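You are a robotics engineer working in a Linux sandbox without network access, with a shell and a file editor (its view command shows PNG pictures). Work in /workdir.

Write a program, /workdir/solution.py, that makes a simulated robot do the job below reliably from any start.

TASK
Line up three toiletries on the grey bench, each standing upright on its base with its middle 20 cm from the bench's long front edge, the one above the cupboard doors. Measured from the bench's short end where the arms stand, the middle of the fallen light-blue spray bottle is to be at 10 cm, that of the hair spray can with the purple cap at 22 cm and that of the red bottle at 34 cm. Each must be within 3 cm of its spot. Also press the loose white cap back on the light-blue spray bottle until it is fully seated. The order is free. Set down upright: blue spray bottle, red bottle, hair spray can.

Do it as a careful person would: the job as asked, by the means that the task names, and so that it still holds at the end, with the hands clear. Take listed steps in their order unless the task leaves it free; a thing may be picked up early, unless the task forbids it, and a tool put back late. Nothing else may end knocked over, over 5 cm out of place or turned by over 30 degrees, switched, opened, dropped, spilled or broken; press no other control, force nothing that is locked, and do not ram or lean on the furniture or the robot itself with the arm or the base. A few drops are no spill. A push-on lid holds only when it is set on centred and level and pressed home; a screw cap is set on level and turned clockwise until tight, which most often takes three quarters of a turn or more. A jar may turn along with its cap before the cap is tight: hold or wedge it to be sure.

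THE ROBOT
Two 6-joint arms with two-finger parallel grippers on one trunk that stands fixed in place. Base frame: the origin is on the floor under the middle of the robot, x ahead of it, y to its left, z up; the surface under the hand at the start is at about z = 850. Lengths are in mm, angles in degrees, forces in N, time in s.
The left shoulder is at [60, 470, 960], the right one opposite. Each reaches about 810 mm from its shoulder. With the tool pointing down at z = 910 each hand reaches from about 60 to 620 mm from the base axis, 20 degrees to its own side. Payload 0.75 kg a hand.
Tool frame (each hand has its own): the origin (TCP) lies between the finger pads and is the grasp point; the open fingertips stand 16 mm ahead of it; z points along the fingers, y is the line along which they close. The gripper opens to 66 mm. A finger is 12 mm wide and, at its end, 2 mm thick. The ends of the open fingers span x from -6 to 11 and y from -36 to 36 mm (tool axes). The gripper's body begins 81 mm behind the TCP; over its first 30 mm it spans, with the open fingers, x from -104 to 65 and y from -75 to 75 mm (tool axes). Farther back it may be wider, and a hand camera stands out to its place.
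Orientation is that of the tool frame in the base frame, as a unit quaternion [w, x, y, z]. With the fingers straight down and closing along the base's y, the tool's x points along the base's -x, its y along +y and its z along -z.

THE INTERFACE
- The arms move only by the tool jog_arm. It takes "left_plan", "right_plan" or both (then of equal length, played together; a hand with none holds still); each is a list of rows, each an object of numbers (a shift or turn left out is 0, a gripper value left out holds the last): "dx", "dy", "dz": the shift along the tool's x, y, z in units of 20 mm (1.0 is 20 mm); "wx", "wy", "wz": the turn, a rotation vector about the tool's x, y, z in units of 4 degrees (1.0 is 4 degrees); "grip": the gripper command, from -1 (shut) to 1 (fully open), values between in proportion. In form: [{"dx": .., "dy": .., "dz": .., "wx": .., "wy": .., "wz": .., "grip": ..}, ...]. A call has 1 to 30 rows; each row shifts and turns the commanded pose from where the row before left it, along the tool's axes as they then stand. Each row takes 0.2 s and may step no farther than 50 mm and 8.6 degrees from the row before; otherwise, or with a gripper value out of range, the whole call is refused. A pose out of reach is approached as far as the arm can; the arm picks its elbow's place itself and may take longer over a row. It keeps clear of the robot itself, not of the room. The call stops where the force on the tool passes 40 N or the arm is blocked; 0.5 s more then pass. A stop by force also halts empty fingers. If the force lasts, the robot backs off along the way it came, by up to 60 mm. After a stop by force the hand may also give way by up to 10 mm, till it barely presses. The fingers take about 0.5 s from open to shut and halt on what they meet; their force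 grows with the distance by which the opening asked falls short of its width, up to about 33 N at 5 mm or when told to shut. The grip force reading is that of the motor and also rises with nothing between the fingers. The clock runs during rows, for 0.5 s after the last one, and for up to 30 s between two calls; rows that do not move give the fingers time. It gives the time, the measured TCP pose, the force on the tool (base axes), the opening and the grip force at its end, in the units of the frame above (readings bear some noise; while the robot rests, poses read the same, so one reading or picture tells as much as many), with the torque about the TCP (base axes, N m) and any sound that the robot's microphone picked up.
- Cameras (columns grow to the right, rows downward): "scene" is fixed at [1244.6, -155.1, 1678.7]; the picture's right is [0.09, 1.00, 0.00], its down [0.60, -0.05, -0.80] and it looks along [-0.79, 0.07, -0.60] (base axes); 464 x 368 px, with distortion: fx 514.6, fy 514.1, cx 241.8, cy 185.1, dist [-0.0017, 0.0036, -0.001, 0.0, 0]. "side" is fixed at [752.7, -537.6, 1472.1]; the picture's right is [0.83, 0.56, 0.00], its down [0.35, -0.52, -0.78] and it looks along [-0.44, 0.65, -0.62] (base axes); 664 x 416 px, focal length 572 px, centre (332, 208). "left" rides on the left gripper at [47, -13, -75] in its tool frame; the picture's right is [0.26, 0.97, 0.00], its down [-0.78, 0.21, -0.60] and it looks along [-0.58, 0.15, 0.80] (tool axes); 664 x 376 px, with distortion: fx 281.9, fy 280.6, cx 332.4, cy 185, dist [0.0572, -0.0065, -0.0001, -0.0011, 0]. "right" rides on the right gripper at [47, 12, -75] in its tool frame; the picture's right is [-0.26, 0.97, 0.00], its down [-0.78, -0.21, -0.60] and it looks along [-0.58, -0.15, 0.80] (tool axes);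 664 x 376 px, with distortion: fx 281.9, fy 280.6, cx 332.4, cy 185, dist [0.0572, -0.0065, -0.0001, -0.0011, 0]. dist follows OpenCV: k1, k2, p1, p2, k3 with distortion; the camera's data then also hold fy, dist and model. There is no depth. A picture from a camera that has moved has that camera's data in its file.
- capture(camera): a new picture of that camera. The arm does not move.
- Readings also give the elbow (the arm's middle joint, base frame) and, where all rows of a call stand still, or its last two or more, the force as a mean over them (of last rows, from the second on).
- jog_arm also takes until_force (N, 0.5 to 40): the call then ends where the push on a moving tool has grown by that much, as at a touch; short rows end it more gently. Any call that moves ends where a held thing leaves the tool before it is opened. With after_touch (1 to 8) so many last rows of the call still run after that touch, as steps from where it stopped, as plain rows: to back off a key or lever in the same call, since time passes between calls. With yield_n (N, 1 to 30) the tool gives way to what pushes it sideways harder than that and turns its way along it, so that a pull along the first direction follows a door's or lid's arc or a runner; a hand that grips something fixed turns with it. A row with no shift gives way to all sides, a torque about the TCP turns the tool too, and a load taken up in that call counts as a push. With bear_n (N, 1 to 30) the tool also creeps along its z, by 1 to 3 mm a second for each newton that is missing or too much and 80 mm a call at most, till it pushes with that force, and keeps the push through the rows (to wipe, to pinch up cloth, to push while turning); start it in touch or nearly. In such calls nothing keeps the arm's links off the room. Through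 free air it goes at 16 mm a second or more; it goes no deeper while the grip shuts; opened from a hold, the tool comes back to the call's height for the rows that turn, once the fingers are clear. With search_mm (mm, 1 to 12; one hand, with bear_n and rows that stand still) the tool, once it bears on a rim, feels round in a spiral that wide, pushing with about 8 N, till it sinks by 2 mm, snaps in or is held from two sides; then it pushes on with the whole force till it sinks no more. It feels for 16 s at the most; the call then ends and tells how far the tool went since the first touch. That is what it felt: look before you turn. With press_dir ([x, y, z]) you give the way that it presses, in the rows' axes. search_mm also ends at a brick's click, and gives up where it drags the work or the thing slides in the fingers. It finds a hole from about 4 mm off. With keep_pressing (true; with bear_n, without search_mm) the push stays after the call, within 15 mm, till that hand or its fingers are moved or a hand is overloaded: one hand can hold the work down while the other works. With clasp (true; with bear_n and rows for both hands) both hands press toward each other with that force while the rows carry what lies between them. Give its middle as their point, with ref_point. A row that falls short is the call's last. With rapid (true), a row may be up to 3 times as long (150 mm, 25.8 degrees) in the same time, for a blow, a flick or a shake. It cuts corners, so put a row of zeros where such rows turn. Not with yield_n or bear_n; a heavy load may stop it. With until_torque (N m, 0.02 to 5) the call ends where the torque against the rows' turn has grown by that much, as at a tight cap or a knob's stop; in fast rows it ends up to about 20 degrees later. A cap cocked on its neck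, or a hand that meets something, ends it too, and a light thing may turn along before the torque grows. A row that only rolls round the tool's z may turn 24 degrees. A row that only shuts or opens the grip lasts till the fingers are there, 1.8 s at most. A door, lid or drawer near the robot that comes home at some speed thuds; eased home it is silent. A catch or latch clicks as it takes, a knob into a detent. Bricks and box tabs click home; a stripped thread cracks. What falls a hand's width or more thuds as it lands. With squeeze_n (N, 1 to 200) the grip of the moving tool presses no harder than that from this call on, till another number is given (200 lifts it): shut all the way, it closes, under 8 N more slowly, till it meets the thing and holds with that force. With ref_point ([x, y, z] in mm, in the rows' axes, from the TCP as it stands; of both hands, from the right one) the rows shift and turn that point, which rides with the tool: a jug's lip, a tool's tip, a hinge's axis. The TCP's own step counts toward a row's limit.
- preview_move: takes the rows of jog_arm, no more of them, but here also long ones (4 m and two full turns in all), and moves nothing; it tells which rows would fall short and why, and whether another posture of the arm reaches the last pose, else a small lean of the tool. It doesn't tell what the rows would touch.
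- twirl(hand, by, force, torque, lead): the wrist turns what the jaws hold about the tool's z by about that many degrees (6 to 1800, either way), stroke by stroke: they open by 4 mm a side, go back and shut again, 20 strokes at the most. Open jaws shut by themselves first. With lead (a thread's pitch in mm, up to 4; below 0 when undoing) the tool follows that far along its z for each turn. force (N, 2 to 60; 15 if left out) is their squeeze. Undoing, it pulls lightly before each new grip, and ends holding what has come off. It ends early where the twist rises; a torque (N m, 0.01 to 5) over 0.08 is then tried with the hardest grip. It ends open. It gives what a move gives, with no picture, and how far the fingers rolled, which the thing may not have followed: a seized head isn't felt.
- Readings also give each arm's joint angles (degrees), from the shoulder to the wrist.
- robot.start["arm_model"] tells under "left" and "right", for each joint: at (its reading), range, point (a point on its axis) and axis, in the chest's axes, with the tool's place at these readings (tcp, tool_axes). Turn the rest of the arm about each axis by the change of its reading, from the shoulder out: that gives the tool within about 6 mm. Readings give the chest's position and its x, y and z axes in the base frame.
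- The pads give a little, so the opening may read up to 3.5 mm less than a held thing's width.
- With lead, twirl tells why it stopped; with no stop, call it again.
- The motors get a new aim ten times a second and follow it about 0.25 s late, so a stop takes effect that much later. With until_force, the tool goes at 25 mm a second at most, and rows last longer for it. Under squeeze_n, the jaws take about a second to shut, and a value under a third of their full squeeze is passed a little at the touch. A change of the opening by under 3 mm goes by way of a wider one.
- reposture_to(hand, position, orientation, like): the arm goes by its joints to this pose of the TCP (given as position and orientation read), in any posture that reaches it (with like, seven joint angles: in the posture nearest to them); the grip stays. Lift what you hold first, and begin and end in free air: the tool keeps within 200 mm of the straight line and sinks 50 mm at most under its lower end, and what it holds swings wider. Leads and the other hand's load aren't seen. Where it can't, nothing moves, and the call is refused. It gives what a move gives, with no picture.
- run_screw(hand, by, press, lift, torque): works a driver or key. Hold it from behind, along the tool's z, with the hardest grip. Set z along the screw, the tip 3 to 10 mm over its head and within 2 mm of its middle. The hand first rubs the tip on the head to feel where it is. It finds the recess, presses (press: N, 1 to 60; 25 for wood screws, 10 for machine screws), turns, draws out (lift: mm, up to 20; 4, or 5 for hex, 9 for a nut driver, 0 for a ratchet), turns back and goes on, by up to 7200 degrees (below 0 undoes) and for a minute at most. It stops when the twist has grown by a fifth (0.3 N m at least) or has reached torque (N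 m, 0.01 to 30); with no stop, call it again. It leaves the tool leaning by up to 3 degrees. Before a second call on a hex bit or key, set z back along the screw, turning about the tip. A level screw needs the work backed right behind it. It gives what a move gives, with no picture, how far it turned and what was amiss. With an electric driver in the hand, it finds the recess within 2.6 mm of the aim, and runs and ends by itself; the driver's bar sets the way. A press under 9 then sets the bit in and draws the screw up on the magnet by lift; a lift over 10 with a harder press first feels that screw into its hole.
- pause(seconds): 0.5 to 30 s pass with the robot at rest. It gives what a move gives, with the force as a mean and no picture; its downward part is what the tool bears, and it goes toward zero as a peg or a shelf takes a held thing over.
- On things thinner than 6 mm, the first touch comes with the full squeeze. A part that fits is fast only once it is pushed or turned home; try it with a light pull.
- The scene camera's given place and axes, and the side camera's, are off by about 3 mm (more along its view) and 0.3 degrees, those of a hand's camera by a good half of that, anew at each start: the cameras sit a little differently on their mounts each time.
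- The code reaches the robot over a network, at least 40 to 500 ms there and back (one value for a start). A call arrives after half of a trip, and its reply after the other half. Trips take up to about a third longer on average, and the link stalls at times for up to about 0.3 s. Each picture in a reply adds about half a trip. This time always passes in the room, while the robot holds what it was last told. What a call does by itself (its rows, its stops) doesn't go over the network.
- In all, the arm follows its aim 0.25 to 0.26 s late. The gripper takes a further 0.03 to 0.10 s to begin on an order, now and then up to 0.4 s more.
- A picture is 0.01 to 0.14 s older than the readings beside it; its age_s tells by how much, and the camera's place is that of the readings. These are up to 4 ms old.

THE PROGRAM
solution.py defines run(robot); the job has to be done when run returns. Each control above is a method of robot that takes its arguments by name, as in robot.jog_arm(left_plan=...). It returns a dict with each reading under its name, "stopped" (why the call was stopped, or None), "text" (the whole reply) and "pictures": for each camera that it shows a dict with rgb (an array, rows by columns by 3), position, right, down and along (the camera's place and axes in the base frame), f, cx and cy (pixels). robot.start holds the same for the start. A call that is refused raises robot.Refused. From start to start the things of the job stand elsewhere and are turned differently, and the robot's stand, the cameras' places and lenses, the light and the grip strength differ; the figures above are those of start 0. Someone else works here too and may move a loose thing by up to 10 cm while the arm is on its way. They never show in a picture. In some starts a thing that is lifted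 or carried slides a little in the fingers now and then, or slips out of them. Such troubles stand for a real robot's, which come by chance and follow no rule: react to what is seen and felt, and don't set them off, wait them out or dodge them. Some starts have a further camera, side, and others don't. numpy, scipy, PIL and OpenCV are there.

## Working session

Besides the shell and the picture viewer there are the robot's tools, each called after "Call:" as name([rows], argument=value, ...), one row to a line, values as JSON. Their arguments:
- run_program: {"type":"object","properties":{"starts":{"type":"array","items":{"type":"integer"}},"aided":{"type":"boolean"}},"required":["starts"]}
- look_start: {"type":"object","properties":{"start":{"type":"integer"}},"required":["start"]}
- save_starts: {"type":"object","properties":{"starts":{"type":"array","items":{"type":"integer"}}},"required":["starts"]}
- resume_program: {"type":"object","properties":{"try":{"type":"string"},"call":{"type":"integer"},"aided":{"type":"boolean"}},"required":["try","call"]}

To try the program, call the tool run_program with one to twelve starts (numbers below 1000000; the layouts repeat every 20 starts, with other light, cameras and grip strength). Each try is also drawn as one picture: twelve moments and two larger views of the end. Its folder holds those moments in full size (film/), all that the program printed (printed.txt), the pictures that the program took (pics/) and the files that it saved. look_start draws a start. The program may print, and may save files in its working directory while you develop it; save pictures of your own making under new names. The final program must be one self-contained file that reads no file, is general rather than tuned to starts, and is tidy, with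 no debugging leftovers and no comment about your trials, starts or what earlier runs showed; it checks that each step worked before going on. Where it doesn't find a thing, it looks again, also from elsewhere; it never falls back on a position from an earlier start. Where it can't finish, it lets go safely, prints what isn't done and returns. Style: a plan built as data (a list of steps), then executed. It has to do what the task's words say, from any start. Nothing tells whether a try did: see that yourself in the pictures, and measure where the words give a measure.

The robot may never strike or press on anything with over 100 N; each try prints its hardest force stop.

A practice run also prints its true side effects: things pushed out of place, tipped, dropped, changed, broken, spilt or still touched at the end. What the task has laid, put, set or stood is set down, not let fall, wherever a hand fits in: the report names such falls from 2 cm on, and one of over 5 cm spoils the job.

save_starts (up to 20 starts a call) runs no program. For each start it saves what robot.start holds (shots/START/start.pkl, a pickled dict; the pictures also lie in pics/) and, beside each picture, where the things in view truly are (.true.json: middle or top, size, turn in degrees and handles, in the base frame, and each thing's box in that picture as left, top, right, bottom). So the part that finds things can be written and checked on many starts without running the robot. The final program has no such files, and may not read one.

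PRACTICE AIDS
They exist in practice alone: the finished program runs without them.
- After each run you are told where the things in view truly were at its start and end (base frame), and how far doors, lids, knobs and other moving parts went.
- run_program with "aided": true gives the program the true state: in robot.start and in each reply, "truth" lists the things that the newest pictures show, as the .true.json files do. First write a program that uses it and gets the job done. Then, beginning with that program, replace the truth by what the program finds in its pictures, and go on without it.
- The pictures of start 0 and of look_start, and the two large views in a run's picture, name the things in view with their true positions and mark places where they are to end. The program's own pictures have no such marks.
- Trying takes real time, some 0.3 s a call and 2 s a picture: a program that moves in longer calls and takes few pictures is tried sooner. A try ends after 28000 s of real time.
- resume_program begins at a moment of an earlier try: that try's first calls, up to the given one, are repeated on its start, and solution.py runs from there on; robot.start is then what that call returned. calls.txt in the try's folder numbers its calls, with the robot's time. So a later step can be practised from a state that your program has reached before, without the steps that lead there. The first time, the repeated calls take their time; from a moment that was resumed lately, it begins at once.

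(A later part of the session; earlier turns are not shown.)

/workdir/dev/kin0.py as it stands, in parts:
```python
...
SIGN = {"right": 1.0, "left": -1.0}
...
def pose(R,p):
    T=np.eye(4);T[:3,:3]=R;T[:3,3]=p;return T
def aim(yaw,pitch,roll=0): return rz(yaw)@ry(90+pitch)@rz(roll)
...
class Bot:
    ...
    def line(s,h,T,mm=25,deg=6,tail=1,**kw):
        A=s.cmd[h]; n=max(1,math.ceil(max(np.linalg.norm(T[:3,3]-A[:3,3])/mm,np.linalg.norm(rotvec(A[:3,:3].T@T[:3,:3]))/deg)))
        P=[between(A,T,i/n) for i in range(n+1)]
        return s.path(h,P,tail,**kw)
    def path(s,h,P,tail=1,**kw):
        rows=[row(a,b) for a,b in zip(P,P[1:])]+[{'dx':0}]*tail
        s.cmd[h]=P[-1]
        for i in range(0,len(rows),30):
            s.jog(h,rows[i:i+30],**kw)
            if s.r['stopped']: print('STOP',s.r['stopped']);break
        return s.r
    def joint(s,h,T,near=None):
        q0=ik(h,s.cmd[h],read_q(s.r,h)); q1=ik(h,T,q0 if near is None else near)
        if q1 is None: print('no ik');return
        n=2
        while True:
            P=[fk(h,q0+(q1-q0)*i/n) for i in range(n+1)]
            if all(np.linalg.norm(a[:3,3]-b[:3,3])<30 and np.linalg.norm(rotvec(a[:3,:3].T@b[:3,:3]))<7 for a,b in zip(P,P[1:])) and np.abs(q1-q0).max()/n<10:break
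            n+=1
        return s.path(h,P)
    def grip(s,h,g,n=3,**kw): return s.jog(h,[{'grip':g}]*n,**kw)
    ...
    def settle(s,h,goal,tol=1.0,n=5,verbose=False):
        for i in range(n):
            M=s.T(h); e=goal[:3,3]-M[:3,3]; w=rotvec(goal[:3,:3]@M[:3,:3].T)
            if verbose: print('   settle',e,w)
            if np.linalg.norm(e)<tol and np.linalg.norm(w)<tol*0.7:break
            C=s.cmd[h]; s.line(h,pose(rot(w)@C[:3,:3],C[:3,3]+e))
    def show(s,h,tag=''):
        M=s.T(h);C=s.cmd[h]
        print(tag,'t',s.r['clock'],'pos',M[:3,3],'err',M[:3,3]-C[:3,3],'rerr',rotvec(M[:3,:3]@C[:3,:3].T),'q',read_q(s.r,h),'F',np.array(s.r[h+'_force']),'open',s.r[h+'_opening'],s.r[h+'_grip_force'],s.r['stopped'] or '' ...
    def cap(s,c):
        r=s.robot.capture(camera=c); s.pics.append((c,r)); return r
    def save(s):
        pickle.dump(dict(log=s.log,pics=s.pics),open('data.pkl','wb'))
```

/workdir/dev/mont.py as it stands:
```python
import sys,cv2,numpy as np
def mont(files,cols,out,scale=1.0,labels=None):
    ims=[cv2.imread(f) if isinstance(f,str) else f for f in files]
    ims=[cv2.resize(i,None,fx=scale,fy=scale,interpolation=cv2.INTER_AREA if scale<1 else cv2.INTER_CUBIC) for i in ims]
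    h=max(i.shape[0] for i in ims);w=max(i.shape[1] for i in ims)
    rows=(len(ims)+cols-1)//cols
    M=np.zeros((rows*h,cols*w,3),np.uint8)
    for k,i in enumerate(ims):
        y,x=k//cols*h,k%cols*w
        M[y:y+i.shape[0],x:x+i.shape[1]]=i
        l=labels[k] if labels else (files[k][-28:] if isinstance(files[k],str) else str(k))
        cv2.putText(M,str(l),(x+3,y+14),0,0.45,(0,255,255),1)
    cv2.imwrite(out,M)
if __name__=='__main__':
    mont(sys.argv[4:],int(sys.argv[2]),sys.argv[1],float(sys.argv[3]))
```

```bash
cd /workdir; ls runs/002_start0 runs/002_start0/pics; head -5 runs/002_start0/calls.txt; cut -c1-220 runs/002_start0/printed.txt | grep -v '^ *\[' | head -95
```

```text
runs/002_start0:
calls.txt
film
film.png
pics
printed.txt
solution.py

runs/002_start0/pics:
000_left.json
000_left.png
000_right.json
000_right.png
000_scene.json
000_scene.png
000_side.json
000_side.png
007_right.json
007_right.png
047_right.json
047_right.png
053_right.json
053_right.png
061_right.json
061_right.png
070_right.json
070_right.png
078_right.json
078_right.png
082_right.json
082_right.png
1 1.0 s jog_arm
2 2.8 s jog_arm
3 4.5 s jog_arm
4 5.9 s jog_arm
5 7.3 s jog_arm
dict_keys(['stopped', 'text', 'clock', 'left_position', 'left_orientation', 'left_force', 'left_mean force', 'left_moment', 'left_opening', 'left_grip_force', 'left_joint angles', 'left_elbow', 'right_position', 'right_o
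clock: 1.0
left_position: [286.0, 46.3, 1051.4]
left_orientation: [-0.004, 0.001, 1.0, 0.007]
left_force: [-6.8, 12.4, -9.1]
left_mean force: [-9.22, 16.16, -10.16]
left_moment: [-0.23, -0.27, 0.01]
left_opening: 65.9
left_grip_force: 0.0
left_joint angles: [61.9, 26.6, 0.0, 53.9, 0.1, 100.4, 61.8]
left_elbow: [147.9, 304.1, 1202.0]
right_position: [361.1, -211.8, 1053.4]
right_orientation: [-0.003, 0.0, 1.0, -0.003]
right_force: [6.4, 5.0, 5.2]
right_mean force: [5.68, 5.18, 5.69]
right_moment: [-0.3, 0.36, 0.04]
right_opening: 65.9
right_grip_force: 0.2
right_joint angles: [40.6, 7.5, 0.0, 81.8, 0.0, 91.1, 40.5]
right_elbow: [135.0, -405.9, 1250.0]
right joints allow a turn about the tool's z of: [130.0, -210.0]
chest position: [-0.0, 0.1, 960.0]
chest axes: [[1.0, 0.0, 0.0], [0.0, 1.0, 0.0], [0.0, 0.0, 1.0]]
zero t 1.0 pos [ 361.1 -211.8 1053.4] err [ 0.3  0.2 -0.1] rerr [ 0.1  0.  -0. ] q [40.6  7.5 81.8  0.  91.1 40.5] F [6.4 5.  5.2] open 65.9 0.2 
up t 2.8 pos [ 358.4 -214.8 1136.8] err [-2.4 -2.8  3.3] rerr [ 0.5 -0.3  0. ] q [ 40.5   9.1  63.5   0.  107.4  40.5] F [-15.6 -12.2 -15.1] open 65.9 0.1 
up t 4.5 pos [ 284.    49.2 1131.5] err [-2.2  3.3  0.3] rerr [-0.3 -0.1 -0.1] q [ 61.9  38.6  16.    0.1 125.8  61.8] F [-7.6 12.4 -7. ] open 65.9 0.0 
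zero t 5.9 pos [ 358.7 -214.7 1137.3] err [-2.1 -2.7  3.8] rerr [ 0.5 -0.5  0. ] q [ 40.5   9.2  63.3   0.  107.5  40.5] F [-13.1 -10.4 -11.3] open 65.9 0.0 
zero t 7.3 pos [ 358.9 -214.7 1137.5] err [-1.9 -2.7  4. ] rerr [ 0.5 -0.5  0. ] q [ 40.5   9.2  63.2   0.  107.5  40.5] F [-11.2  -8.9 -10.4] open 65.9 0.1 
dict_keys(['stopped', 'text', 'taken', 'truth', 'pictures'])
taken
(1, 0, 0) t 9.1 pos [ 359.4 -214.7 1136.8] err [-2.4 -2.7  3.3] rerr [ 0.5 -0.3  0. ] q [ 40.5   9.4  63.1   0.  107.5  40.4] F [-16.4 -12.6 -16.1] open 65.9 0.0 
(1, 0, 0) t 10.3 pos [ 360.6 -214.  1136. ] err [-2.2 -2.   2.5] rerr [ 0.3 -0.3  0. ] q [ 40.4   9.7  62.9   0.  107.6  40.4] F [-15.9 -14.  -14.6] open 65.9 0.1 
(1, 0, 0) t 11.5 pos [ 361.4 -213.8 1135.9] err [-2.4 -1.8  2.4] rerr [ 0.5 -0.3  0. ] q [ 40.4   9.8  62.7   0.  107.6  40.4] F [-17.3 -11.5 -15.1] open 65.9 0.1 
(1, 0, 0) t 12.8 pos [ 362.  -213.6 1136.1] err [-2.8 -1.6  2.6] rerr [ 0.5 -0.3  0. ] q [ 40.3   9.9  62.5   0.  107.6  40.3] F [-12.4  -8.6 -10.3] open 65.9 0.0 
(1, 0, 0) t 14.0 pos [ 363.8 -213.7 1136.3] err [-2.  -1.7  2.8] rerr [ 0.5 -0.3  0. ] q [ 40.2  10.3  62.    0.  107.8  40.1] F [-16.5 -11.9 -15.8] open 65.9 0.0 
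(1, 0, 0) t 15.2 pos [ 364.6 -213.9 1136.4] err [-2.2 -1.9  2.9] rerr [ 0.5 -0.3  0. ] q [ 40.   10.3  61.9   0.  107.9  40. ] F [-16.3 -12.7 -16.2] open 65.9 0.1 
(1, 0, 0) t 16.4 pos [ 365.1 -213.9 1135.9] err [-2.7 -1.9  2.4] rerr [ 0.3 -0.2 -0. ] q [ 40.   10.4  61.8   0.  107.9  40. ] F [-14.7 -10.6 -12.1] open 65.9 0.2 
(1, 0, 0) t 17.8 pos [ 365.5 -213.9 1135.8] err [-3.3 -1.9  2.3] rerr [ 0.3 -0.2 -0. ] q [ 40.   10.5  61.7   0.  107.9  39.9] F [-13.3 -10.3 -10.7] open 65.9 0.1 
(-1, 0, 0) t 19.1 pos [ 365.6 -213.8 1135.9] err [-2.2 -1.8  2.4] rerr [ 0.3 -0.3  0. ] q [ 40.   10.5  61.7   0.  107.9  39.9] F [-8.4 -6.9 -5.1] open 65.9 0.2 
(-1, 0, 0) t 20.3 pos [ 365.6 -213.7 1135.8] err [-1.2 -1.7  2.3] rerr [ 0.3 -0.3  0. ] q [ 40.   10.5  61.7   0.  107.9  39.9] F [-2.4 -2.2 -1.1] open 65.9 0.0 
(-1, 0, 0) t 21.5 pos [ 365.6 -213.6 1135.6] err [-0.2 -1.6  2.1] rerr [ 0.3 -0.2 -0. ] q [ 40.   10.6  61.7   0.  107.9  39.9] F [1.4 0.7 5.3] open 65.9 0.0 
(-1, 0, 0) t 22.8 pos [ 365.3 -213.5 1135.4] err [ 0.5 -1.5  1.9] rerr [ 0.3 -0.2  0.1] q [ 40.   10.6  61.8   0.  107.9  39.9] F [ 7.8  5.2 11.3] open 65.9 0.0 
(-1, 0, 0) t 24.0 pos [ 364.5 -212.7 1134.9] err [ 0.7 -0.7  1.4] rerr [ 0.2 -0.1  0.1] q [ 40.2  10.6  61.9   0.  107.8  40.1] F [ 9.1  6.2 10.9] open 65.9 0.1 
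(-1, 0, 0) t 25.2 pos [ 364.4 -212.7 1134.7] err [ 1.6 -0.7  1.2] rerr [ 0.2 -0.1  0.1] q [ 40.2  10.6  61.9   0.  107.8  40.1] F [5.4 3.4 5.6] open 65.9 0.1 
(-1, 0, 0) t 26.4 pos [ 363.2 -212.4 1132.8] err [ 1.4 -0.4 -0.7] rerr [0.  0.1 0.1] q [ 40.4  10.6  62.3   0.  107.8  40.3] F [11.1  8.4 12.3] open 65.9 0.0 
(-1, 0, 0) t 27.7 pos [ 362.3 -211.7 1130.6] err [ 1.5  0.3 -2.9] rerr [-0.1  0.3 -0. ] q [ 40.5  10.6  62.7   0.  107.6  40.4] F [12.3  9.4 11.9] open 65.9 0.1 
(0, 0, 2) t 28.9 pos [ 362.  -211.8 1130.6] err [ 1.2  0.2 -4.9] rerr [-0.1  0.3  0.1] q [ 40.5  10.5  62.8   0.  107.7  40.4] F [-1.7 -2.8 -7.4] open 65.9 0.1 
(0, 0, 2) t 30.1 pos [ 361.4 -212.1 1132.9] err [ 0.6 -0.1 -4.6] rerr [-0.1  0.3  0.1] q [ 40.5  10.5  62.3   0.  108.1  40.4] F [ -8.3  -8.5 -14.5] open 65.9 0.0 
(0, 0, 2) t 31.3 pos [ 360.8 -212.8 1136.2] err [ 0.  -0.8 -3.3] rerr [-0.1  0.2  0.1] q [ 40.5  10.5  61.6   0.  108.7  40.4] F [ -9.2  -8.5 -13.2] open 65.9 0.1 
(0, 0, 2) t 32.5 pos [ 360.7 -213.  1138.1] err [-0.1 -1.  -3.4] rerr [0.  0.2 0.1] q [ 40.5  10.5  61.3   0.  109.   40.4] F [ -9.7  -8.5 -13.8] open 65.9 0.0 
(0, 0, 2) t 33.7 pos [ 360.2 -213.1 1141.9] err [-0.6 -1.1 -1.6] rerr [0.  0.  0.1] q [ 40.5  10.5  60.5   0.  109.6  40.4] F [-11.6 -11.3 -15.4] open 65.9 0.0 
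(0, 0, 2) t 35.0 pos [ 360.1 -213.4 1147.1] err [-0.7 -1.4  1.6] rerr [ 0.3 -0.2  0.1] q [ 40.5  10.5  59.4   0.  110.2  40.4] F [-15.5 -12.3 -15.7] open 65.9 0.0 
(0, 0, -2) t 36.2 pos [ 360.2 -213.3 1147.1] err [-0.6 -1.3  3.6] rerr [ 0.3 -0.2  0.1] q [ 40.5  10.5  59.4   0.  110.2  40.4] F [1.7 1.  4.6] open 65.9 0.1 
(0, 0, -2) t 37.4 pos [ 360.5 -213.  1143.4] err [-0.3 -1.   1.9] rerr [ 0.2 -0.1  0.1] q [ 40.5  10.6  60.2   0.  109.6  40.4] F [ 7.9  7.3 11.7] open 65.9 0.1 
(0, 0, -2) t 38.6 pos [ 361.1 -212.2 1140.3] err [ 0.3 -0.2  0.8] rerr [0.1 0.  0.1] q [ 40.5  10.6  60.8   0.  109.1  40.4] F [ 9.3  7.8 12. ] open 65.9 0.1 
(0, 0, -2) t 39.9 pos [ 361.2 -212.5 1137.4] err [ 0.4 -0.5 -0.1] rerr [0.1 0.1 0.1] q [ 40.5  10.5  61.4   0.  108.8  40.4] F [10.4  8.9 12.4] open 65.9 0.0 
(0, 0, -2) t 41.1 pos [ 361.8 -212.  1133.5] err [ 1.  0. -2.] rerr [-0.1  0.2  0.1] q [ 40.5  10.5  62.2   0.  108.2  40.4] F [11.9  9.8 12.6] open 65.9 0.0 
(0, 0, -2) t 42.5 pos [ 361.9 -211.8 1132.3] err [ 1.1  0.2 -1.2] rerr [0.  0.2 0.1] q [ 40.5  10.5  62.4   0.  107.9  40.4] F [11.9 10.4 12.8] open 65.9 0.0 
(0, 0, -2) t 43.7 pos [ 362.3 -211.6 1131.1] err [ 1.5  0.4 -0.4] rerr [0.  0.2 0.1] q [ 40.5  10.5  62.7   0.  107.6  40.4] F [11.1  9.3 11.8] open 65.9 0.1 
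(0, 0, -2) t 44.9 pos [ 362.4 -211.1 1126.8] err [ 1.6  0.9 -2.7] rerr [-0.2  0.3  0.1] q [ 40.5  10.5  63.6   0.  107.   40.4] F [13.6  9.7 12.1] open 65.9 0.0 
go t 47.7 pos [ 379.9 -198.1  973.5] err [-0.1  1.9 -6.5] rerr [-0.5  1.   0. ] q [ 38.8  -2.5 114.8   5.1  39.1  -9.3] F [14.6 10.5  1.2] open 65.9 0.1 
   settle [ 0.1 -1.9  6.5] [ 0.5 -1.  -0. ]
   settle [ 0.7 -0.2  0. ] [ 0.1 -0.1 -0. ]
settled t 48.9 pos [ 379.3 -199.8  980. ] err [-0.8  2.1 -6.5] rerr [-0.6  1.1  0. ] q [ 38.7  -3.6 115.2   5.   38.9  -9.4] F [13.6 11.4  1.7] open 65.9 0.1 
go t 51.1 pos [ 401.5 -178.7  993.3] err [ 1.5  1.3 -6.7] rerr [-0.5  0.9  0.1] q [ 38.2  -3.9 118.8  13.8  22.  -17.6] F [12.9 11.9  0.5] open 65.9 0.1 
   settle [-1.5 -1.3  6.7] [ 0.5 -0.9 -0.1]
   settle [-0.9  1.2  1.3] [ 0.1 -0.1  0.3]
   settle [ 1.2 -1.1 -0.7] [-0.4 -0.1 -0.4]
   settle [ 0.2  0.5 -0.4] [0.1 0.2 0.1]
settled t 54.7 pos [ 399.8 -180.5 1000.4] err [ 1.   0.7 -6.9] rerr [-0.3  0.9  0.1] q [ 38.5  -5.3 119.5  12.1  21.3 -16.1] F [12.7  9.8  1. ] open 65.9 0.2 
go t 57.2 pos [ 427.2  -83.3 1059.1] err [-2.8 -3.3 -0.9] rerr [-0.3  0.4  0.1] q [ 47.2   3.4 105.2  -8.4  12.2   9.3] F [ -8.5 -14.   -1.2] open 65.9 0.1 
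   settle [2.8 3.3 0.9] [ 0.3 -0.4 -0.1]
   settle [-0.1 -0.3 -1.3] [0.1 0.3 0.2]
   settle [ 0.  -1.  -2.5] [-0.5  0.2  0.3]
   settle [ 0.6 -1.8 -2.3] [-0.4  0.2 -0.3]
   settle [-1.   0.  -1.6] [ 0.   0.5 -0.1]
settled t 63.4 pos [ 430.   -79.8 1060.3] err [-2.3 -0.   7.1] rerr [ 0.7 -0.4  0.3] q [ 47.    4.  104.4  -6.5  11.8   7.6] F [-6.2 -5.4  0.9] open 65.9 0.1 
go t 65.7 pos [ 478.   -40.2 1081. ] err [-2.  -0.2  1. ] rerr [-0.1  0.4  0.1] q [46.  13.1 97.3  8.8 -4.9 -8.3] F [-10.3 -10.2  -0.5] open 65.9 0.0 
   settle [ 2.   0.2 -1. ] [ 0.1 -0.4 -0.1]
   settle [-0.2  0.1 -2.4] [-0.1  0.4 -0.1]
   settle [-0.7  0.  -2.8] [-0.3  0.5 -0.1]
   settle [-1.6  1.1 -2. ] [-0.5  0.1  0.4]
   settle [0.1 1.1 1.8] [ 0.5 -0.3  0.1]
settled t 71.8 pos [ 479.7  -40.  1079.5] err [ 0.1 -2.5  5.9] rerr [ 0.1 -0.  -0.2] q [ 46.1  13.4  97.3  12.7  -5.6 -12.3] F [ 0.1 -2.8  5.4] open 65.9 0.0 
go t 74.1 pos [ 548.3   18.9 1090.3] err [-1.7 -1.1  0.3] rerr [-0.4  0.3  0.2] q [45.  30.3 75.  -1.6 -9.7  1.4] F [-16.1 -15.3  -1.8] open 65.9 0.1 
   settle [ 1.7  1.1 -0.3] [ 0.4 -0.3 -0.2]
   settle [-0.7  0.7 -0.7] [ 0.1 -0.4  0.2]
   settle [-1.3  0.4 -2.7] [-0.4  0.3  0.3]
   settle [ 0.1 -1.5 -2. ] [-0.2  0.4 -0.2]
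   settle [ 0.1 -1.4 -1.1] [-0.3  0.2 -0.2]
settled t 80.2 pos [ 550.4   20.2 1088.3] err [0.5 0.9 5.1] rerr [ 0.4 -0.4  0. ] q [ 45.   31.   74.6   0.6 -10.6  -0.7] F [4.5 5.8 4.7] open 65.9 0.0 
go t 84.7 pos [ 330.8 -248.  1100. ] err [0.8 2.  0. ] rerr [0.1 0.2 0.1] q [ 36.9 -20.4 108.3   4.8  62.5  -9.3] F [11.8  8.6  5.6] open 65.9 0.0 
   settle [-0.8 -2.   0. ] [-0.1 -0.2 -0.1]
   settle [0.3 0.5 0.8] [-0.1 -0.2  0.1]
settled t 85.9 pos [ 329.7 -250.5 1099.2] err [ 0.5  1.5 -0.8] rerr [0.2 0.4 0.1] q [ 36.7 -20.7 108.6   4.8  62.6  -9.4] F [11.3 10.5  6.4] open 65.9 0.0 
```

View /workdir/pics/m.png

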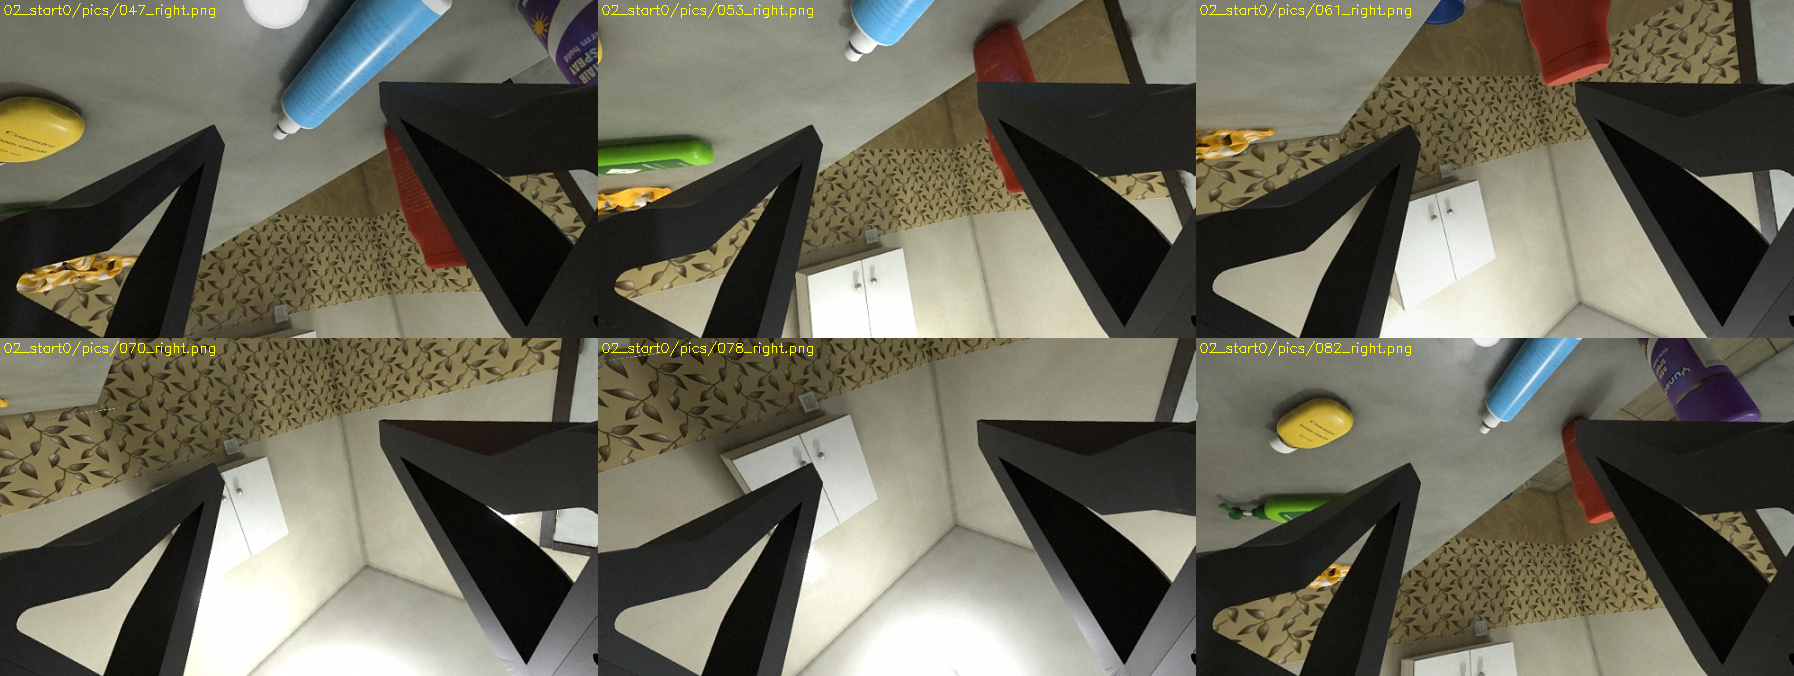

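```bash
cd /workdir; sed -i 's/q0=ik(h,s.cmd\[h\],read_q(s.r,h)); q1=/q0=ik(h,s.cmd[h],read_q(s.r,h)); q0=read_q(s.r,h) if q0 is None else q0; q1=/; s/^        return s.path(h,P)$/        P[0]=s.cmd[h]; return s.path(h,P)/' dev/kin0.py
cat >> dev/kin0.py <<'E'
def look(h,target,dist,yaw,pitch,roll=0):
    R=aim(yaw,pitch,roll); c=np.array([47,12*SIGN[h],-75.]); a=np.array([-0.58,-0.15*SIGN[h],0.80])
    return pose(R,np.array(target)-R@(c+a*dist))
E
cat > dev/e2.py <<'E'
def run(robot):
    b=Bot(robot)
    for h in SIGN:
        T=b.cmd[h].copy();T[2,3]+=50;b.line(h,T)
    def v(h,G,more=()):
        b.joint(h,G);b.settle(h,G,n=2);b.show(h,'at');b.cap(h)
        for c in more:b.cap(c)
    v('left',pose(aim(-60,70),(250,180,1100)))
    v('right',look('right',(430,-120,872),190,20,100))
    v('right',look('right',(480,-120,872),150,45,90))
    v('right',look('right',(380,-200,874),140,45,70))
    v('right',look('right',(421,-120,872),230,60,70),('scene','side'))
    v('right',look('right',(303,-13,927),250,60,55))
    v('right',look('right',(464,33,932),250,45,55))
    v('right',pose(aim(45,60),(330,-250,1100)))
    v('left',pose(aim(-50,55),(280,200,1050)))
    v('left',look('left',(464,33,932),220,-50,45))
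    v('left',look('left',(464,33,932),220,-80,45))
    v('left',look('left',(464,33,932),230,-15,45))
    v('left',look('left',(303,-13,927),230,-60,40),('scene','side'))
    v('left',pose(aim(-60,50),(250,200,1100)))
    for yaw,pitch,roll in[(45,90,0),(135,90,0),(45,20,0)]:
        v('right',pose(aim(yaw,pitch,roll),(330,-130,1100)))
        v('left',look('left',b.T('right')[:3,3]-70*b.T('right')[:3,2],330,-70,35),('scene','side'))
    b.save()
E
cat dev/kin0.py dev/e2.py > solution.py
```

```text
(no output)
```

Call:
run_program(starts=[0], aided=true)

```text
start 0: the program ran to its end; ended at 106 s after 83 calls; force stops 0; side effects: none; picture: runs/003_start0/film.png
truly, at the start (base frame, mm): face mist bottle middle [421.0, -120.0, 872.0], turned 90.0 degrees; bench front top [1050.0, -48.0, 850.0], turned 90.0 degrees; hair oil bottle middle [464.0, 33.0, 932.0], turned -176.0 degrees; hair spray can middle [303.0, -13.0, 927.0], turned 37.0 degrees; lid middle [303.0, -13.0, 994.0], turned 37.0 degrees; spray cap middle [380.0, -200.0, 874.0], turned 90.0 degrees; hair oil flip lid middle [464.0, 33.0, 1020.0], turned to -0.0 degrees (shut 0.0, open 150.0); bottle cap middle [362.0, -242.0, 865.0], turned 166.0 degrees; hair gel bottle middle [349.0, -294.0, 864.0], turned 166.0 degrees; spray bottle trigger middle [371.0, -454.0, 1075.0], turned to -0.0 degrees (shut 0.0, open 20.0); face mist spray button middle [514.0, -120.0, 872.0], slid to -0.0 (shut 0.0, open 5.0); spray bottle middle [335.0, -460.0, 985.0], turned -170.0 degrees; hand cream bottle middle [627.0, -332.0, 864.0], turned -122.0 degrees; rinsing beaker middle [500.0, -490.0, 900.0], turned 90.0 degrees; lid middle [640.0, -480.0, 1051.0], turned -175.0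 degrees; bottle cap middle [675.0, -362.0, 865.0], turned -122.0 degrees
truly, at the end (base frame, mm): face mist bottle middle [385.0, -129.0, 872.0], turned 90.0 degrees; bench front top [1050.0, -48.0, 850.0], turned 90.0 degrees; hair oil bottle middle [464.0, 33.0, 932.0], turned -176.0 degrees; hair spray can middle [302.0, -13.0, 927.0], turned 44.0 degrees; lid middle [302.0, -13.0, 994.0], turned 44.0 degrees; hair oil flip lid middle [464.0, 33.0, 1020.0], turned to -0.0 degrees (shut 0.0, open 150.0); spray cap middle [380.0, -200.0, 874.0], turned 90.0 degrees; bottle cap middle [354.0, -243.0, 865.0], turned 171.0 degrees; face mist spray button middle [477.0, -128.0, 872.0], slid to -0.0 (shut 0.0, open 5.0); hair gel bottle middle [345.0, -295.0, 864.0], turned 171.0 degrees; spray bottle trigger middle [371.0, -454.0, 1075.0], turned to -0.0 degrees (shut 0.0, open 20.0); spray bottle middle [335.0, -460.0, 985.0], turned -170.0 degrees; hand cream bottle middle [627.0, -332.0, 864.0], turned -122.0 degrees
truly, parts that move: hair oil flip lid turns from 0 (shut) to 150 (open) degrees: -0 at the start, -0 to -0 on the way, -0 at the end; spray bottle trigger turns from 0 (shut) to 20 (open) degrees: -0 at the start, -0 to -0 on the way, -0 at the end; face mist spray button slides from 0 (shut) to 5 (open) mm: -0 at the start, -0 to -0 on the way, -0 at the end
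12.4 11.3 -2.5] open 65.9 0.1 
at t 23.2 pos [ 342.2 -211.2  944.3] err [ -4.   -1.7 -11.7] rerr [-0.9  1.3 -0.1] q [ 38.8  -2.  117.6   9.8  46.5 -26.8] F [ -1.   -0.1 -11.1] open 65.9 0.1 
at t 28.1 pos [ 205.3 -132.1  973. ] err [ 2.5  0.8 -5.8] rerr [-1.1 -0.2 -0.2] q [ 69.9 -14.3 129.7 -11.3  30.5  17.8] F [ 6.4 14.4  1.6] open 65.9 0.0 
at t 33.2 pos [340.5 -56.2 978.7] err [-0.3 -3.   1.2] rerr [-0.1 -0.2  0.1] q [ 59.2   9.3 101.  -14.3  36.6  23.4] F [ -7.8 -15.9  -4.6] open 65.9 0.0 
at t 39.0 pos [ 329.3 -250.9 1098.9] err [ 2.   3.2 -3.3] rerr [ 0.2  0.1 -0.1] q [ 36.8 -20.9 108.9   4.5  62.5  -9.2] F [11.7  9.8  6.4] open 65.9 0.1 
at t 43.5 pos [ 279.8  201.4 1047.9] err [-2.4  0.4 -3.9] rerr [ 0.3  0.3 -0.2] q [ 51.1 -23.2 122.2  -1.   46.2   1.3] F [-0.3 -0.8 -6.1] open 65.9 0.0 
at t 48.7 pos [366.7 117.7 947.7] err [-2.8  1.5  3.1] rerr [-0.3  0.1 -0.1] q [ 48.5   3.3 120.6   5.1  11.   -6.2] F [-5.6  6.2  1.6] open 65.9 0.2 
at t 53.2 pos [421.  155.4 946.6] err [-4.2  0.6  2.5] rerr [-0.7  0.1 -0.1] q [ 27.4  12.3 108.5  55.7  43.2 -89.5] F [-14.3   7.6  -1.1] open 65.9 0.0 
at t 59.8 pos [325.   46.7 947.4] err [-3.8  3.3  4.2] rerr [ 0.1 -0.1  0.3] q [ 71.7  16.8 101.2 126.9 -47.8 -91.3] F [-6.3 15.2  0. ] open 65.9 0.1 
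at t 65.5 pos [211.7  98.5 927.3] err [-1.1  5.6 -8.5] rerr [1.3 0.2 0.3] q [ 72.5  -4.8 138.2  79.2  -9.8 -70.7] F [-0.2 -0.4 -4.2] open 65.9 0.1 
at t 72.6 pos [ 250.3  199.7 1102.9] err [-1.3  1.2 -5.2] rerr [ 0.3  0.5 -0.1] q [ 51.4 -29.8 118.8   7.4  51.4 -11.4] F [ 2.  -4.  -1.9] open 65.9 0.0 
at t 76.5 pos [ 329.8 -129.8 1100.9] err [ 0.8 -0.8  2.8] rerr [ 0.3 -0.4  0.2] q [ 51.6  16.7  59.8   0.  103.8   6.4] F [ -7.5 -11.   -6.9] open 65.9 0.1 
at t 81.5 pos [ 213.1   80.6 1161.4] err [-0.9  5.4  1.5] rerr [ 0.2 -0.3 -0.3] q [ 67.6 -19.7 107.2   3.2  37.5  -4.4] F [-2.5 11.2 -8.2] open 65.9 0.0 
at t 89.2 pos [ 330.1 -130.  1097.8] err [  0.7   1.2 -10.6] rerr [-1.1  0.8  0.1] q [ 51.4  16.7  60.3   0.3 103.4 -83.8] F [ -4.8  -4.5 -11.4] open 65.9 0.1 
at t 92.3 pos [ 214.3   81.  1158.2] err [-0.7  0.4  2.1] rerr [ 0.  -0.   0.1] q [ 67.4 -19.6 107.7   3.3  37.1  -4.1] F [ 2.1 -9.2  8.2] open 65.9 0.0 
at t 100.1 pos [ 330.  -130.5 1100.1] err [ 2.3  2.  -3.4] rerr [-0.5  0.2  0.2] q [ 56.3 -18.1 126.6  99.8 -10.7 -96.3] F [10.8 12.1 -0.2] open 65.9 0.0 
at t 104.7 pos [ 165.8   33.9 1113.8] err [-2.2  0.5 10.8] rerr [-0.8 -0.6 -0.1] q [ 80.  -13.2 110.3 -16.7  29.5  20.2] F [-1.5 -1.9  7.1] open 65.9 0.1
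```

```bash
cd /workdir; ls runs/003_start0/pics/*.png | xargs -n1 basename | tr '\n' ' '; ls runs/003_start0; python3 dev/mont.py pics/m.png 3 0.95 $(ls runs/003_start0/pics/*_{left,right}.png | sort | sed -n '4,9p;12,15p;18p;22p')
```

```text
000_left.png 000_right.png 000_scene.png 000_side.png 005_left.png 010_right.png 014_right.png 018_right.png 022_right.png 023_scene.png 024_side.png 027_right.png 032_right.png 037_right.png 042_left.png 047_left.png 051_left.png 056_left.png 061_left.png 062_scene.png 063_side.png 068_left.png 072_right.png 076_left.png 078_scene.png 079_side.png 084_right.png 087_left.png 088_scene.png 089_side.png 093_right.png 098_left.png 099_scene.png 100_side.png calls.txt
data.pkl
film
film.png
pics
printed.txt
solution.py
```

View /workdir/pics/m.png

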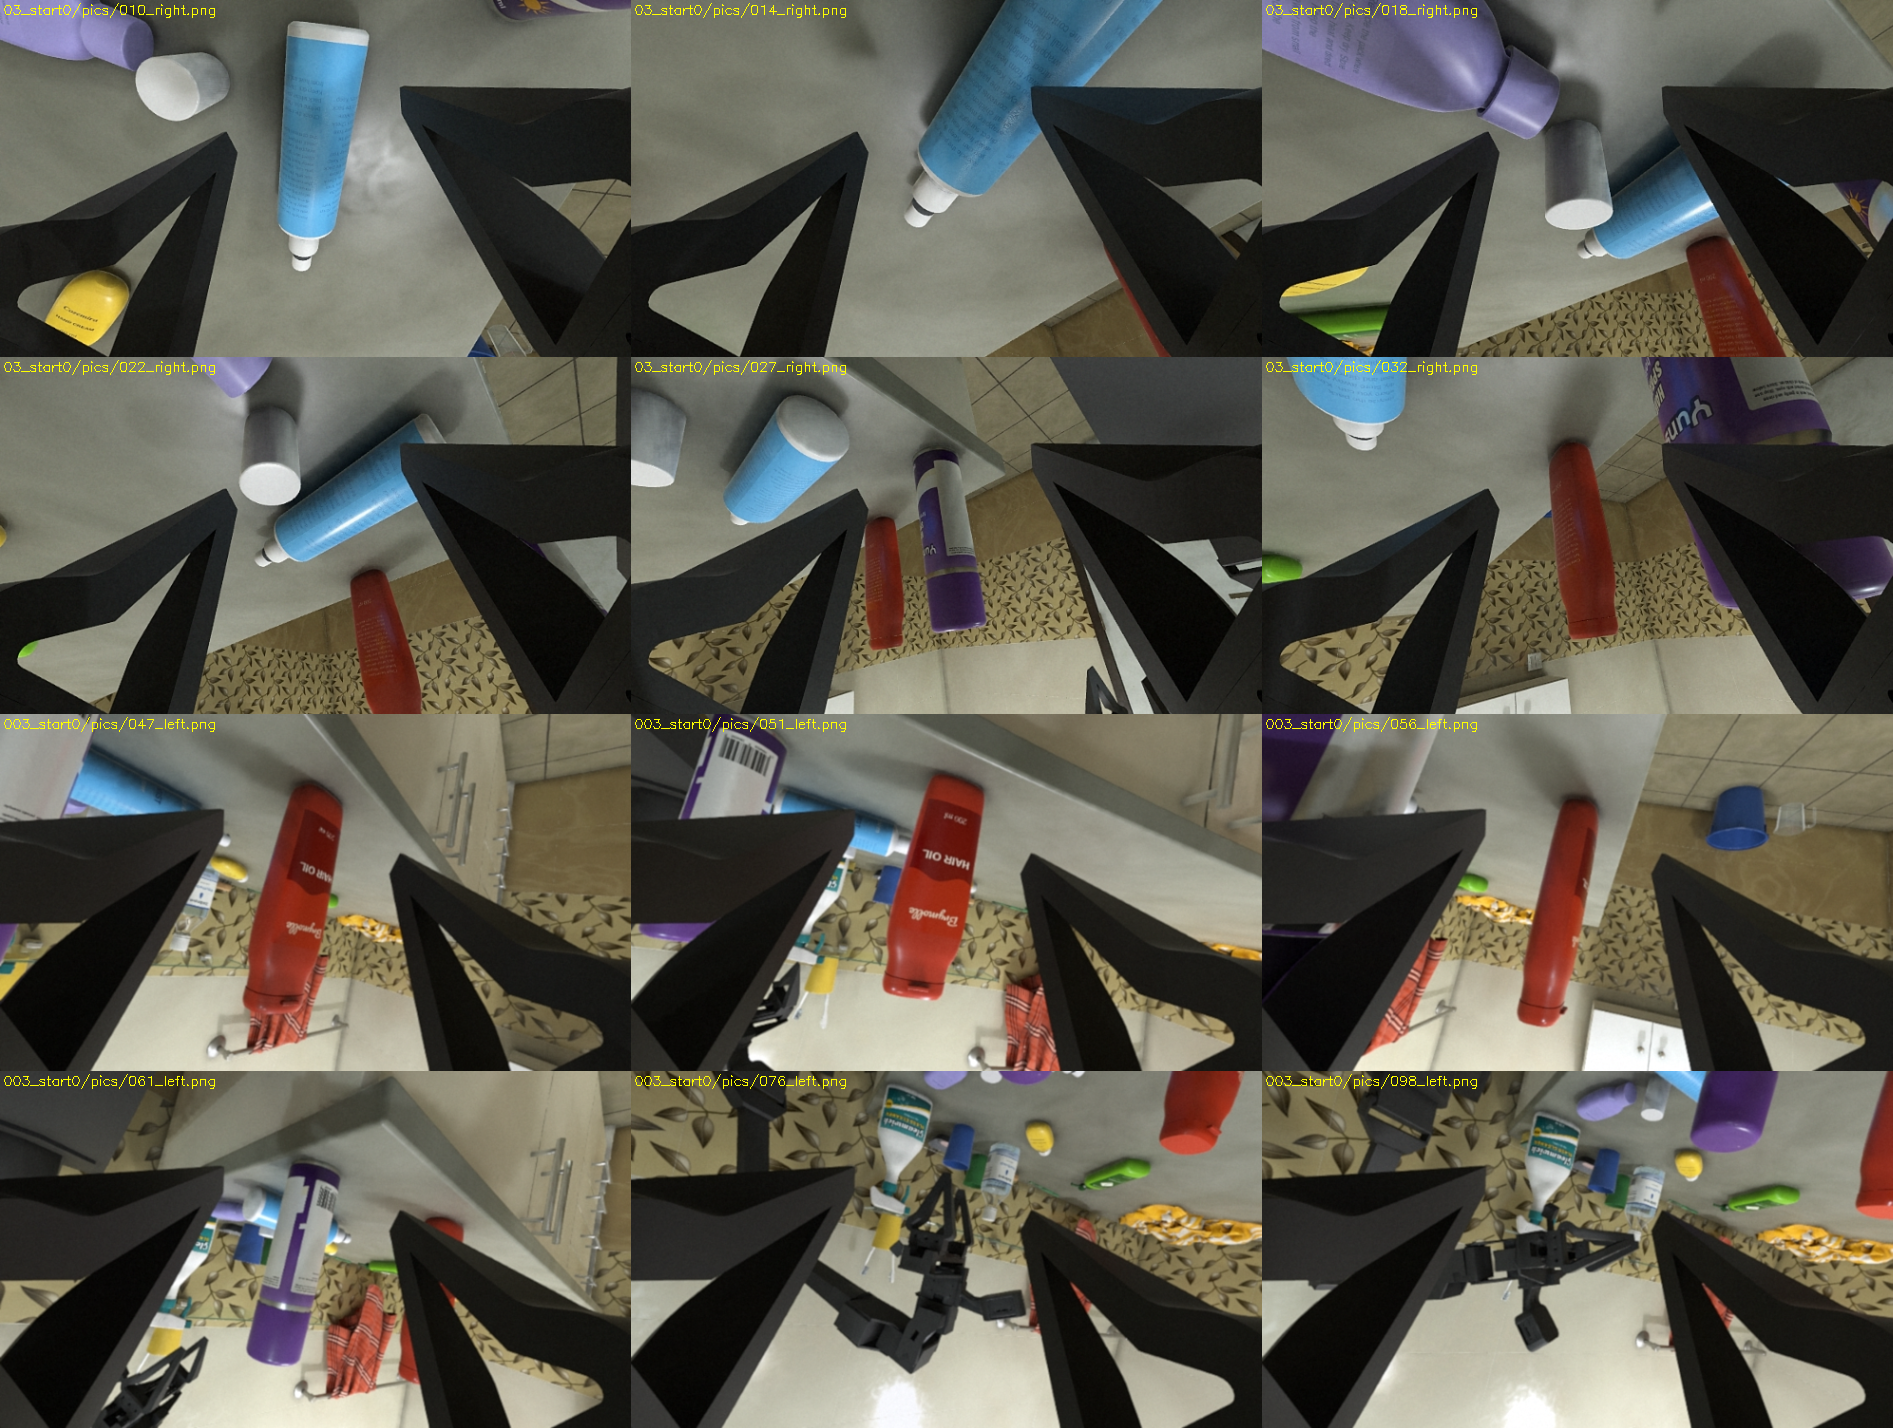

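```bash
cd /workdir; cat > dev/rect.py <<'E'
import pickle,json,glob,numpy as np,cv2,sys
sys.path.insert(0,'dev')
from mont import mont
def proj(p,P):
    R=np.array([p['right'],p['down'],p['along']]);X=(P-p['position'])@R.T
    x,y=X[...,0]/X[...,2],X[...,1]/X[...,2]
    k=p.get('dist',np.zeros(5));r2=x*x+y*y;s=1+k[0]*r2+k[1]*r2*r2
    xd=x*s+2*k[2]*x*y+k[3]*(r2+2*x*x);yd=y*s+k[2]*(r2+2*y*y)+2*k[3]*x*y
    return np.stack([p['f']*xd+p['cx'],p.get('fy',p['f'])*yd+p['cy']],-1)
def truth(s):
    T={}
    for f in glob.glob(f'shots/{s}/pics/*.true.json'):
        for t in json.load(open(f))['things']: T[t['name']]=t
    return T
def plane(p,o,u,v,ur,vr,k=4):
    a,b=np.meshgrid(np.arange(ur[0],ur[1],1/k),np.arange(vr[0],vr[1],1/k))
    m=proj(p,np.array(o)+a[...,None]*u+b[...,None]*v).astype(np.float32)
    im=cv2.remap(p['rgb'][...,::-1].copy(),m[...,0],m[...,1],cv2.INTER_CUBIC)
    for t in range(int(np.ceil(ur[0]/10))*10,ur[1],10):
        x=int((t-ur[0])*k);cv2.line(im,(x,im.shape[0]-1),(x,im.shape[0]-(20 if t%50==0 else 8)),(0,255,255))
    for t in range(int(np.ceil(vr[0]/10))*10,vr[1],10):
        y=int((t-vr[0])*k);cv2.line(im,(0,y),(20 if t%50==0 else 8,y),(0,255,255))
    return im
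if __name__=='__main__':
    ims=[]
    for s,c in[(15,'side'),(6,'scene'),(11,'scene'),(10,'scene'),(3,'side'),(0,'side')]:
        p=pickle.load(open(f'shots/{s}/start.pkl','rb'))['pictures'][c];o=np.array(truth(s)['face mist bottle']['centre'])-[81,0,0]
        u=np.array([1.,0,0]);v=np.cross(o+[81,0,0]-p['position'],u);v/=np.linalg.norm(v)
        ims.append(plane(p,o,u,v,(-15,195),(-35,35)))
    mont(ims,2,'pics/m.png')
E
python3 dev/rect.py
```

```text
(no output)
```

View /workdir/pics/m.png

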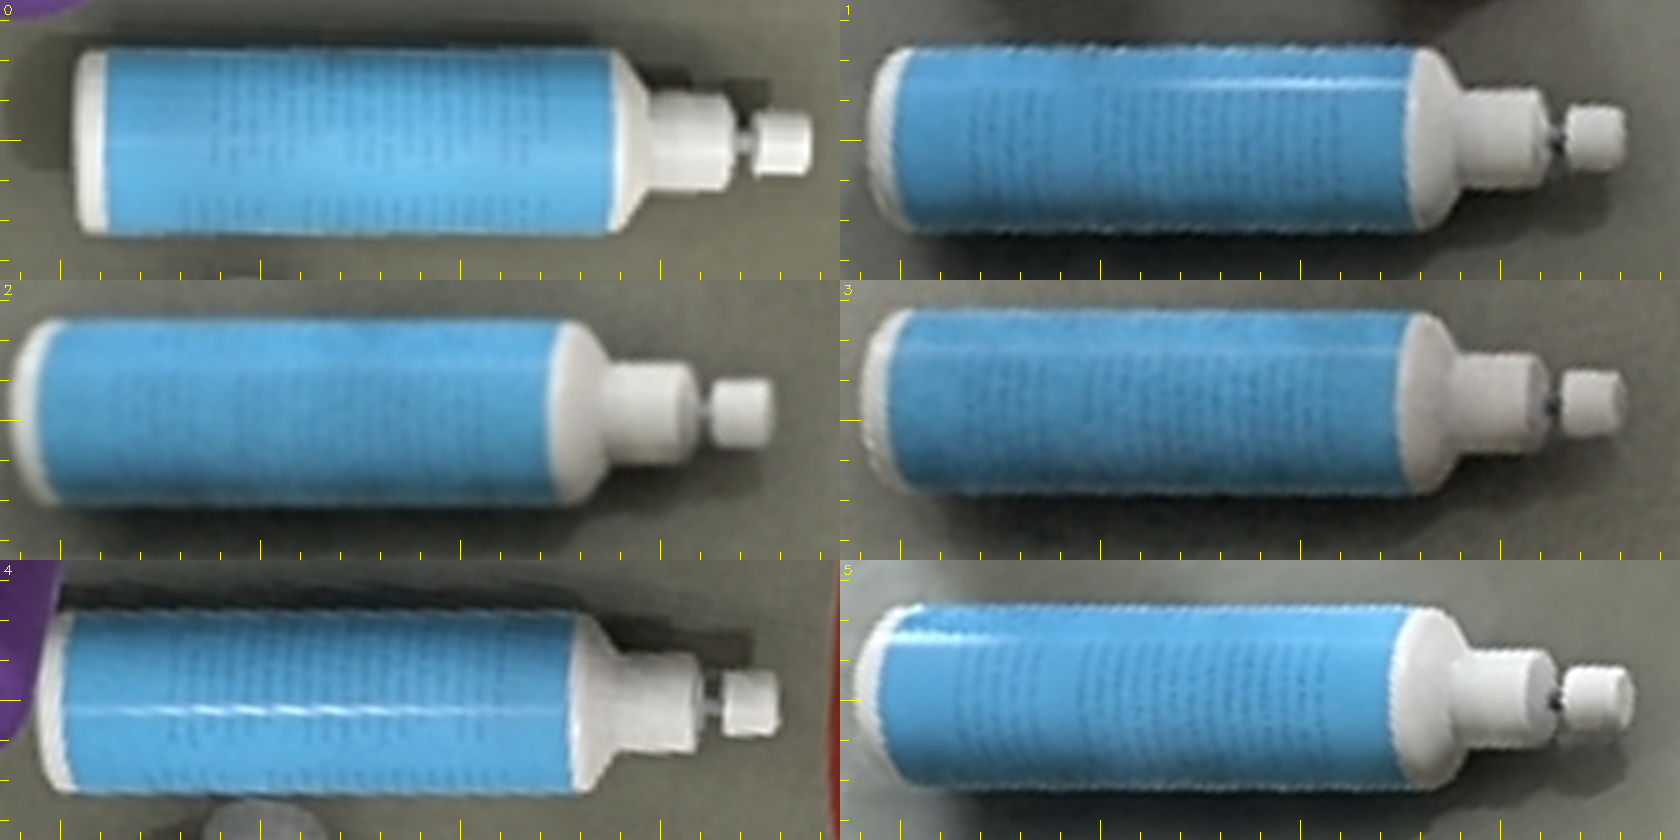

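```bash
cd /workdir; cat > dev/t.py <<'E'
import sys;sys.path.insert(0,'dev')
from rect import *
D=pickle.load(open('runs/003_start0/data.pkl','rb'))
P=[r['pictures'][c] for c,r in D['pics']]
print([ (i,c) for i,(c,r) in enumerate(D['pics'])])
ims=[]
def side(p,o,ur=(-55,55),vr=(-195,15),k=3.5):
    o=np.array(o,float);d=o-p['position'];u=np.array([d[1],-d[0],0]);u/=np.linalg.norm(u)
    return plane(p,o,u,np.array([0,0,-1.]),ur,vr,k)
ims=[side(P[12],(464,33,850)),side(P[13],(464,33,850)),side(P[14],(302,-13,850)),side(P[7],(302,-13,850)),side(P[3],(380,-200,850))]
for s,c,n in[(2,'scene','hair oil bottle'),(4,'scene','hair oil bottle'),(7,'side','hair oil bottle'),(4,'scene','hair spray can'),(4,'scene','spray cap')]:
    p=pickle.load(open(f'shots/{s}/start.pkl','rb'))['pictures'][c];o=truth(s)[n]['centre'][:2]+[850]
    ims.append(side(p,o))
mont(ims,5,'pics/m.png')
E
python3 dev/t.py
```

```text
[(0, 'left'), (1, 'right'), (2, 'right'), (3, 'right'), (4, 'right'), (5, 'scene'), (6, 'side'), (7, 'right'), (8, 'right'), (9, 'right'), (10, 'left'), (11, 'left'), (12, 'left'), (13, 'left'), (14, 'left'), (15, 'scene'), (16, 'side'), (17, 'left'), (18, 'right'), (19, 'left'), (20, 'scene'), (21, 'side'), (22, 'right'), (23, 'left'), (24, 'scene'), (25, 'side'), (26, 'right'), (27, 'left'), (28, 'scene'), (29, 'side')]
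```

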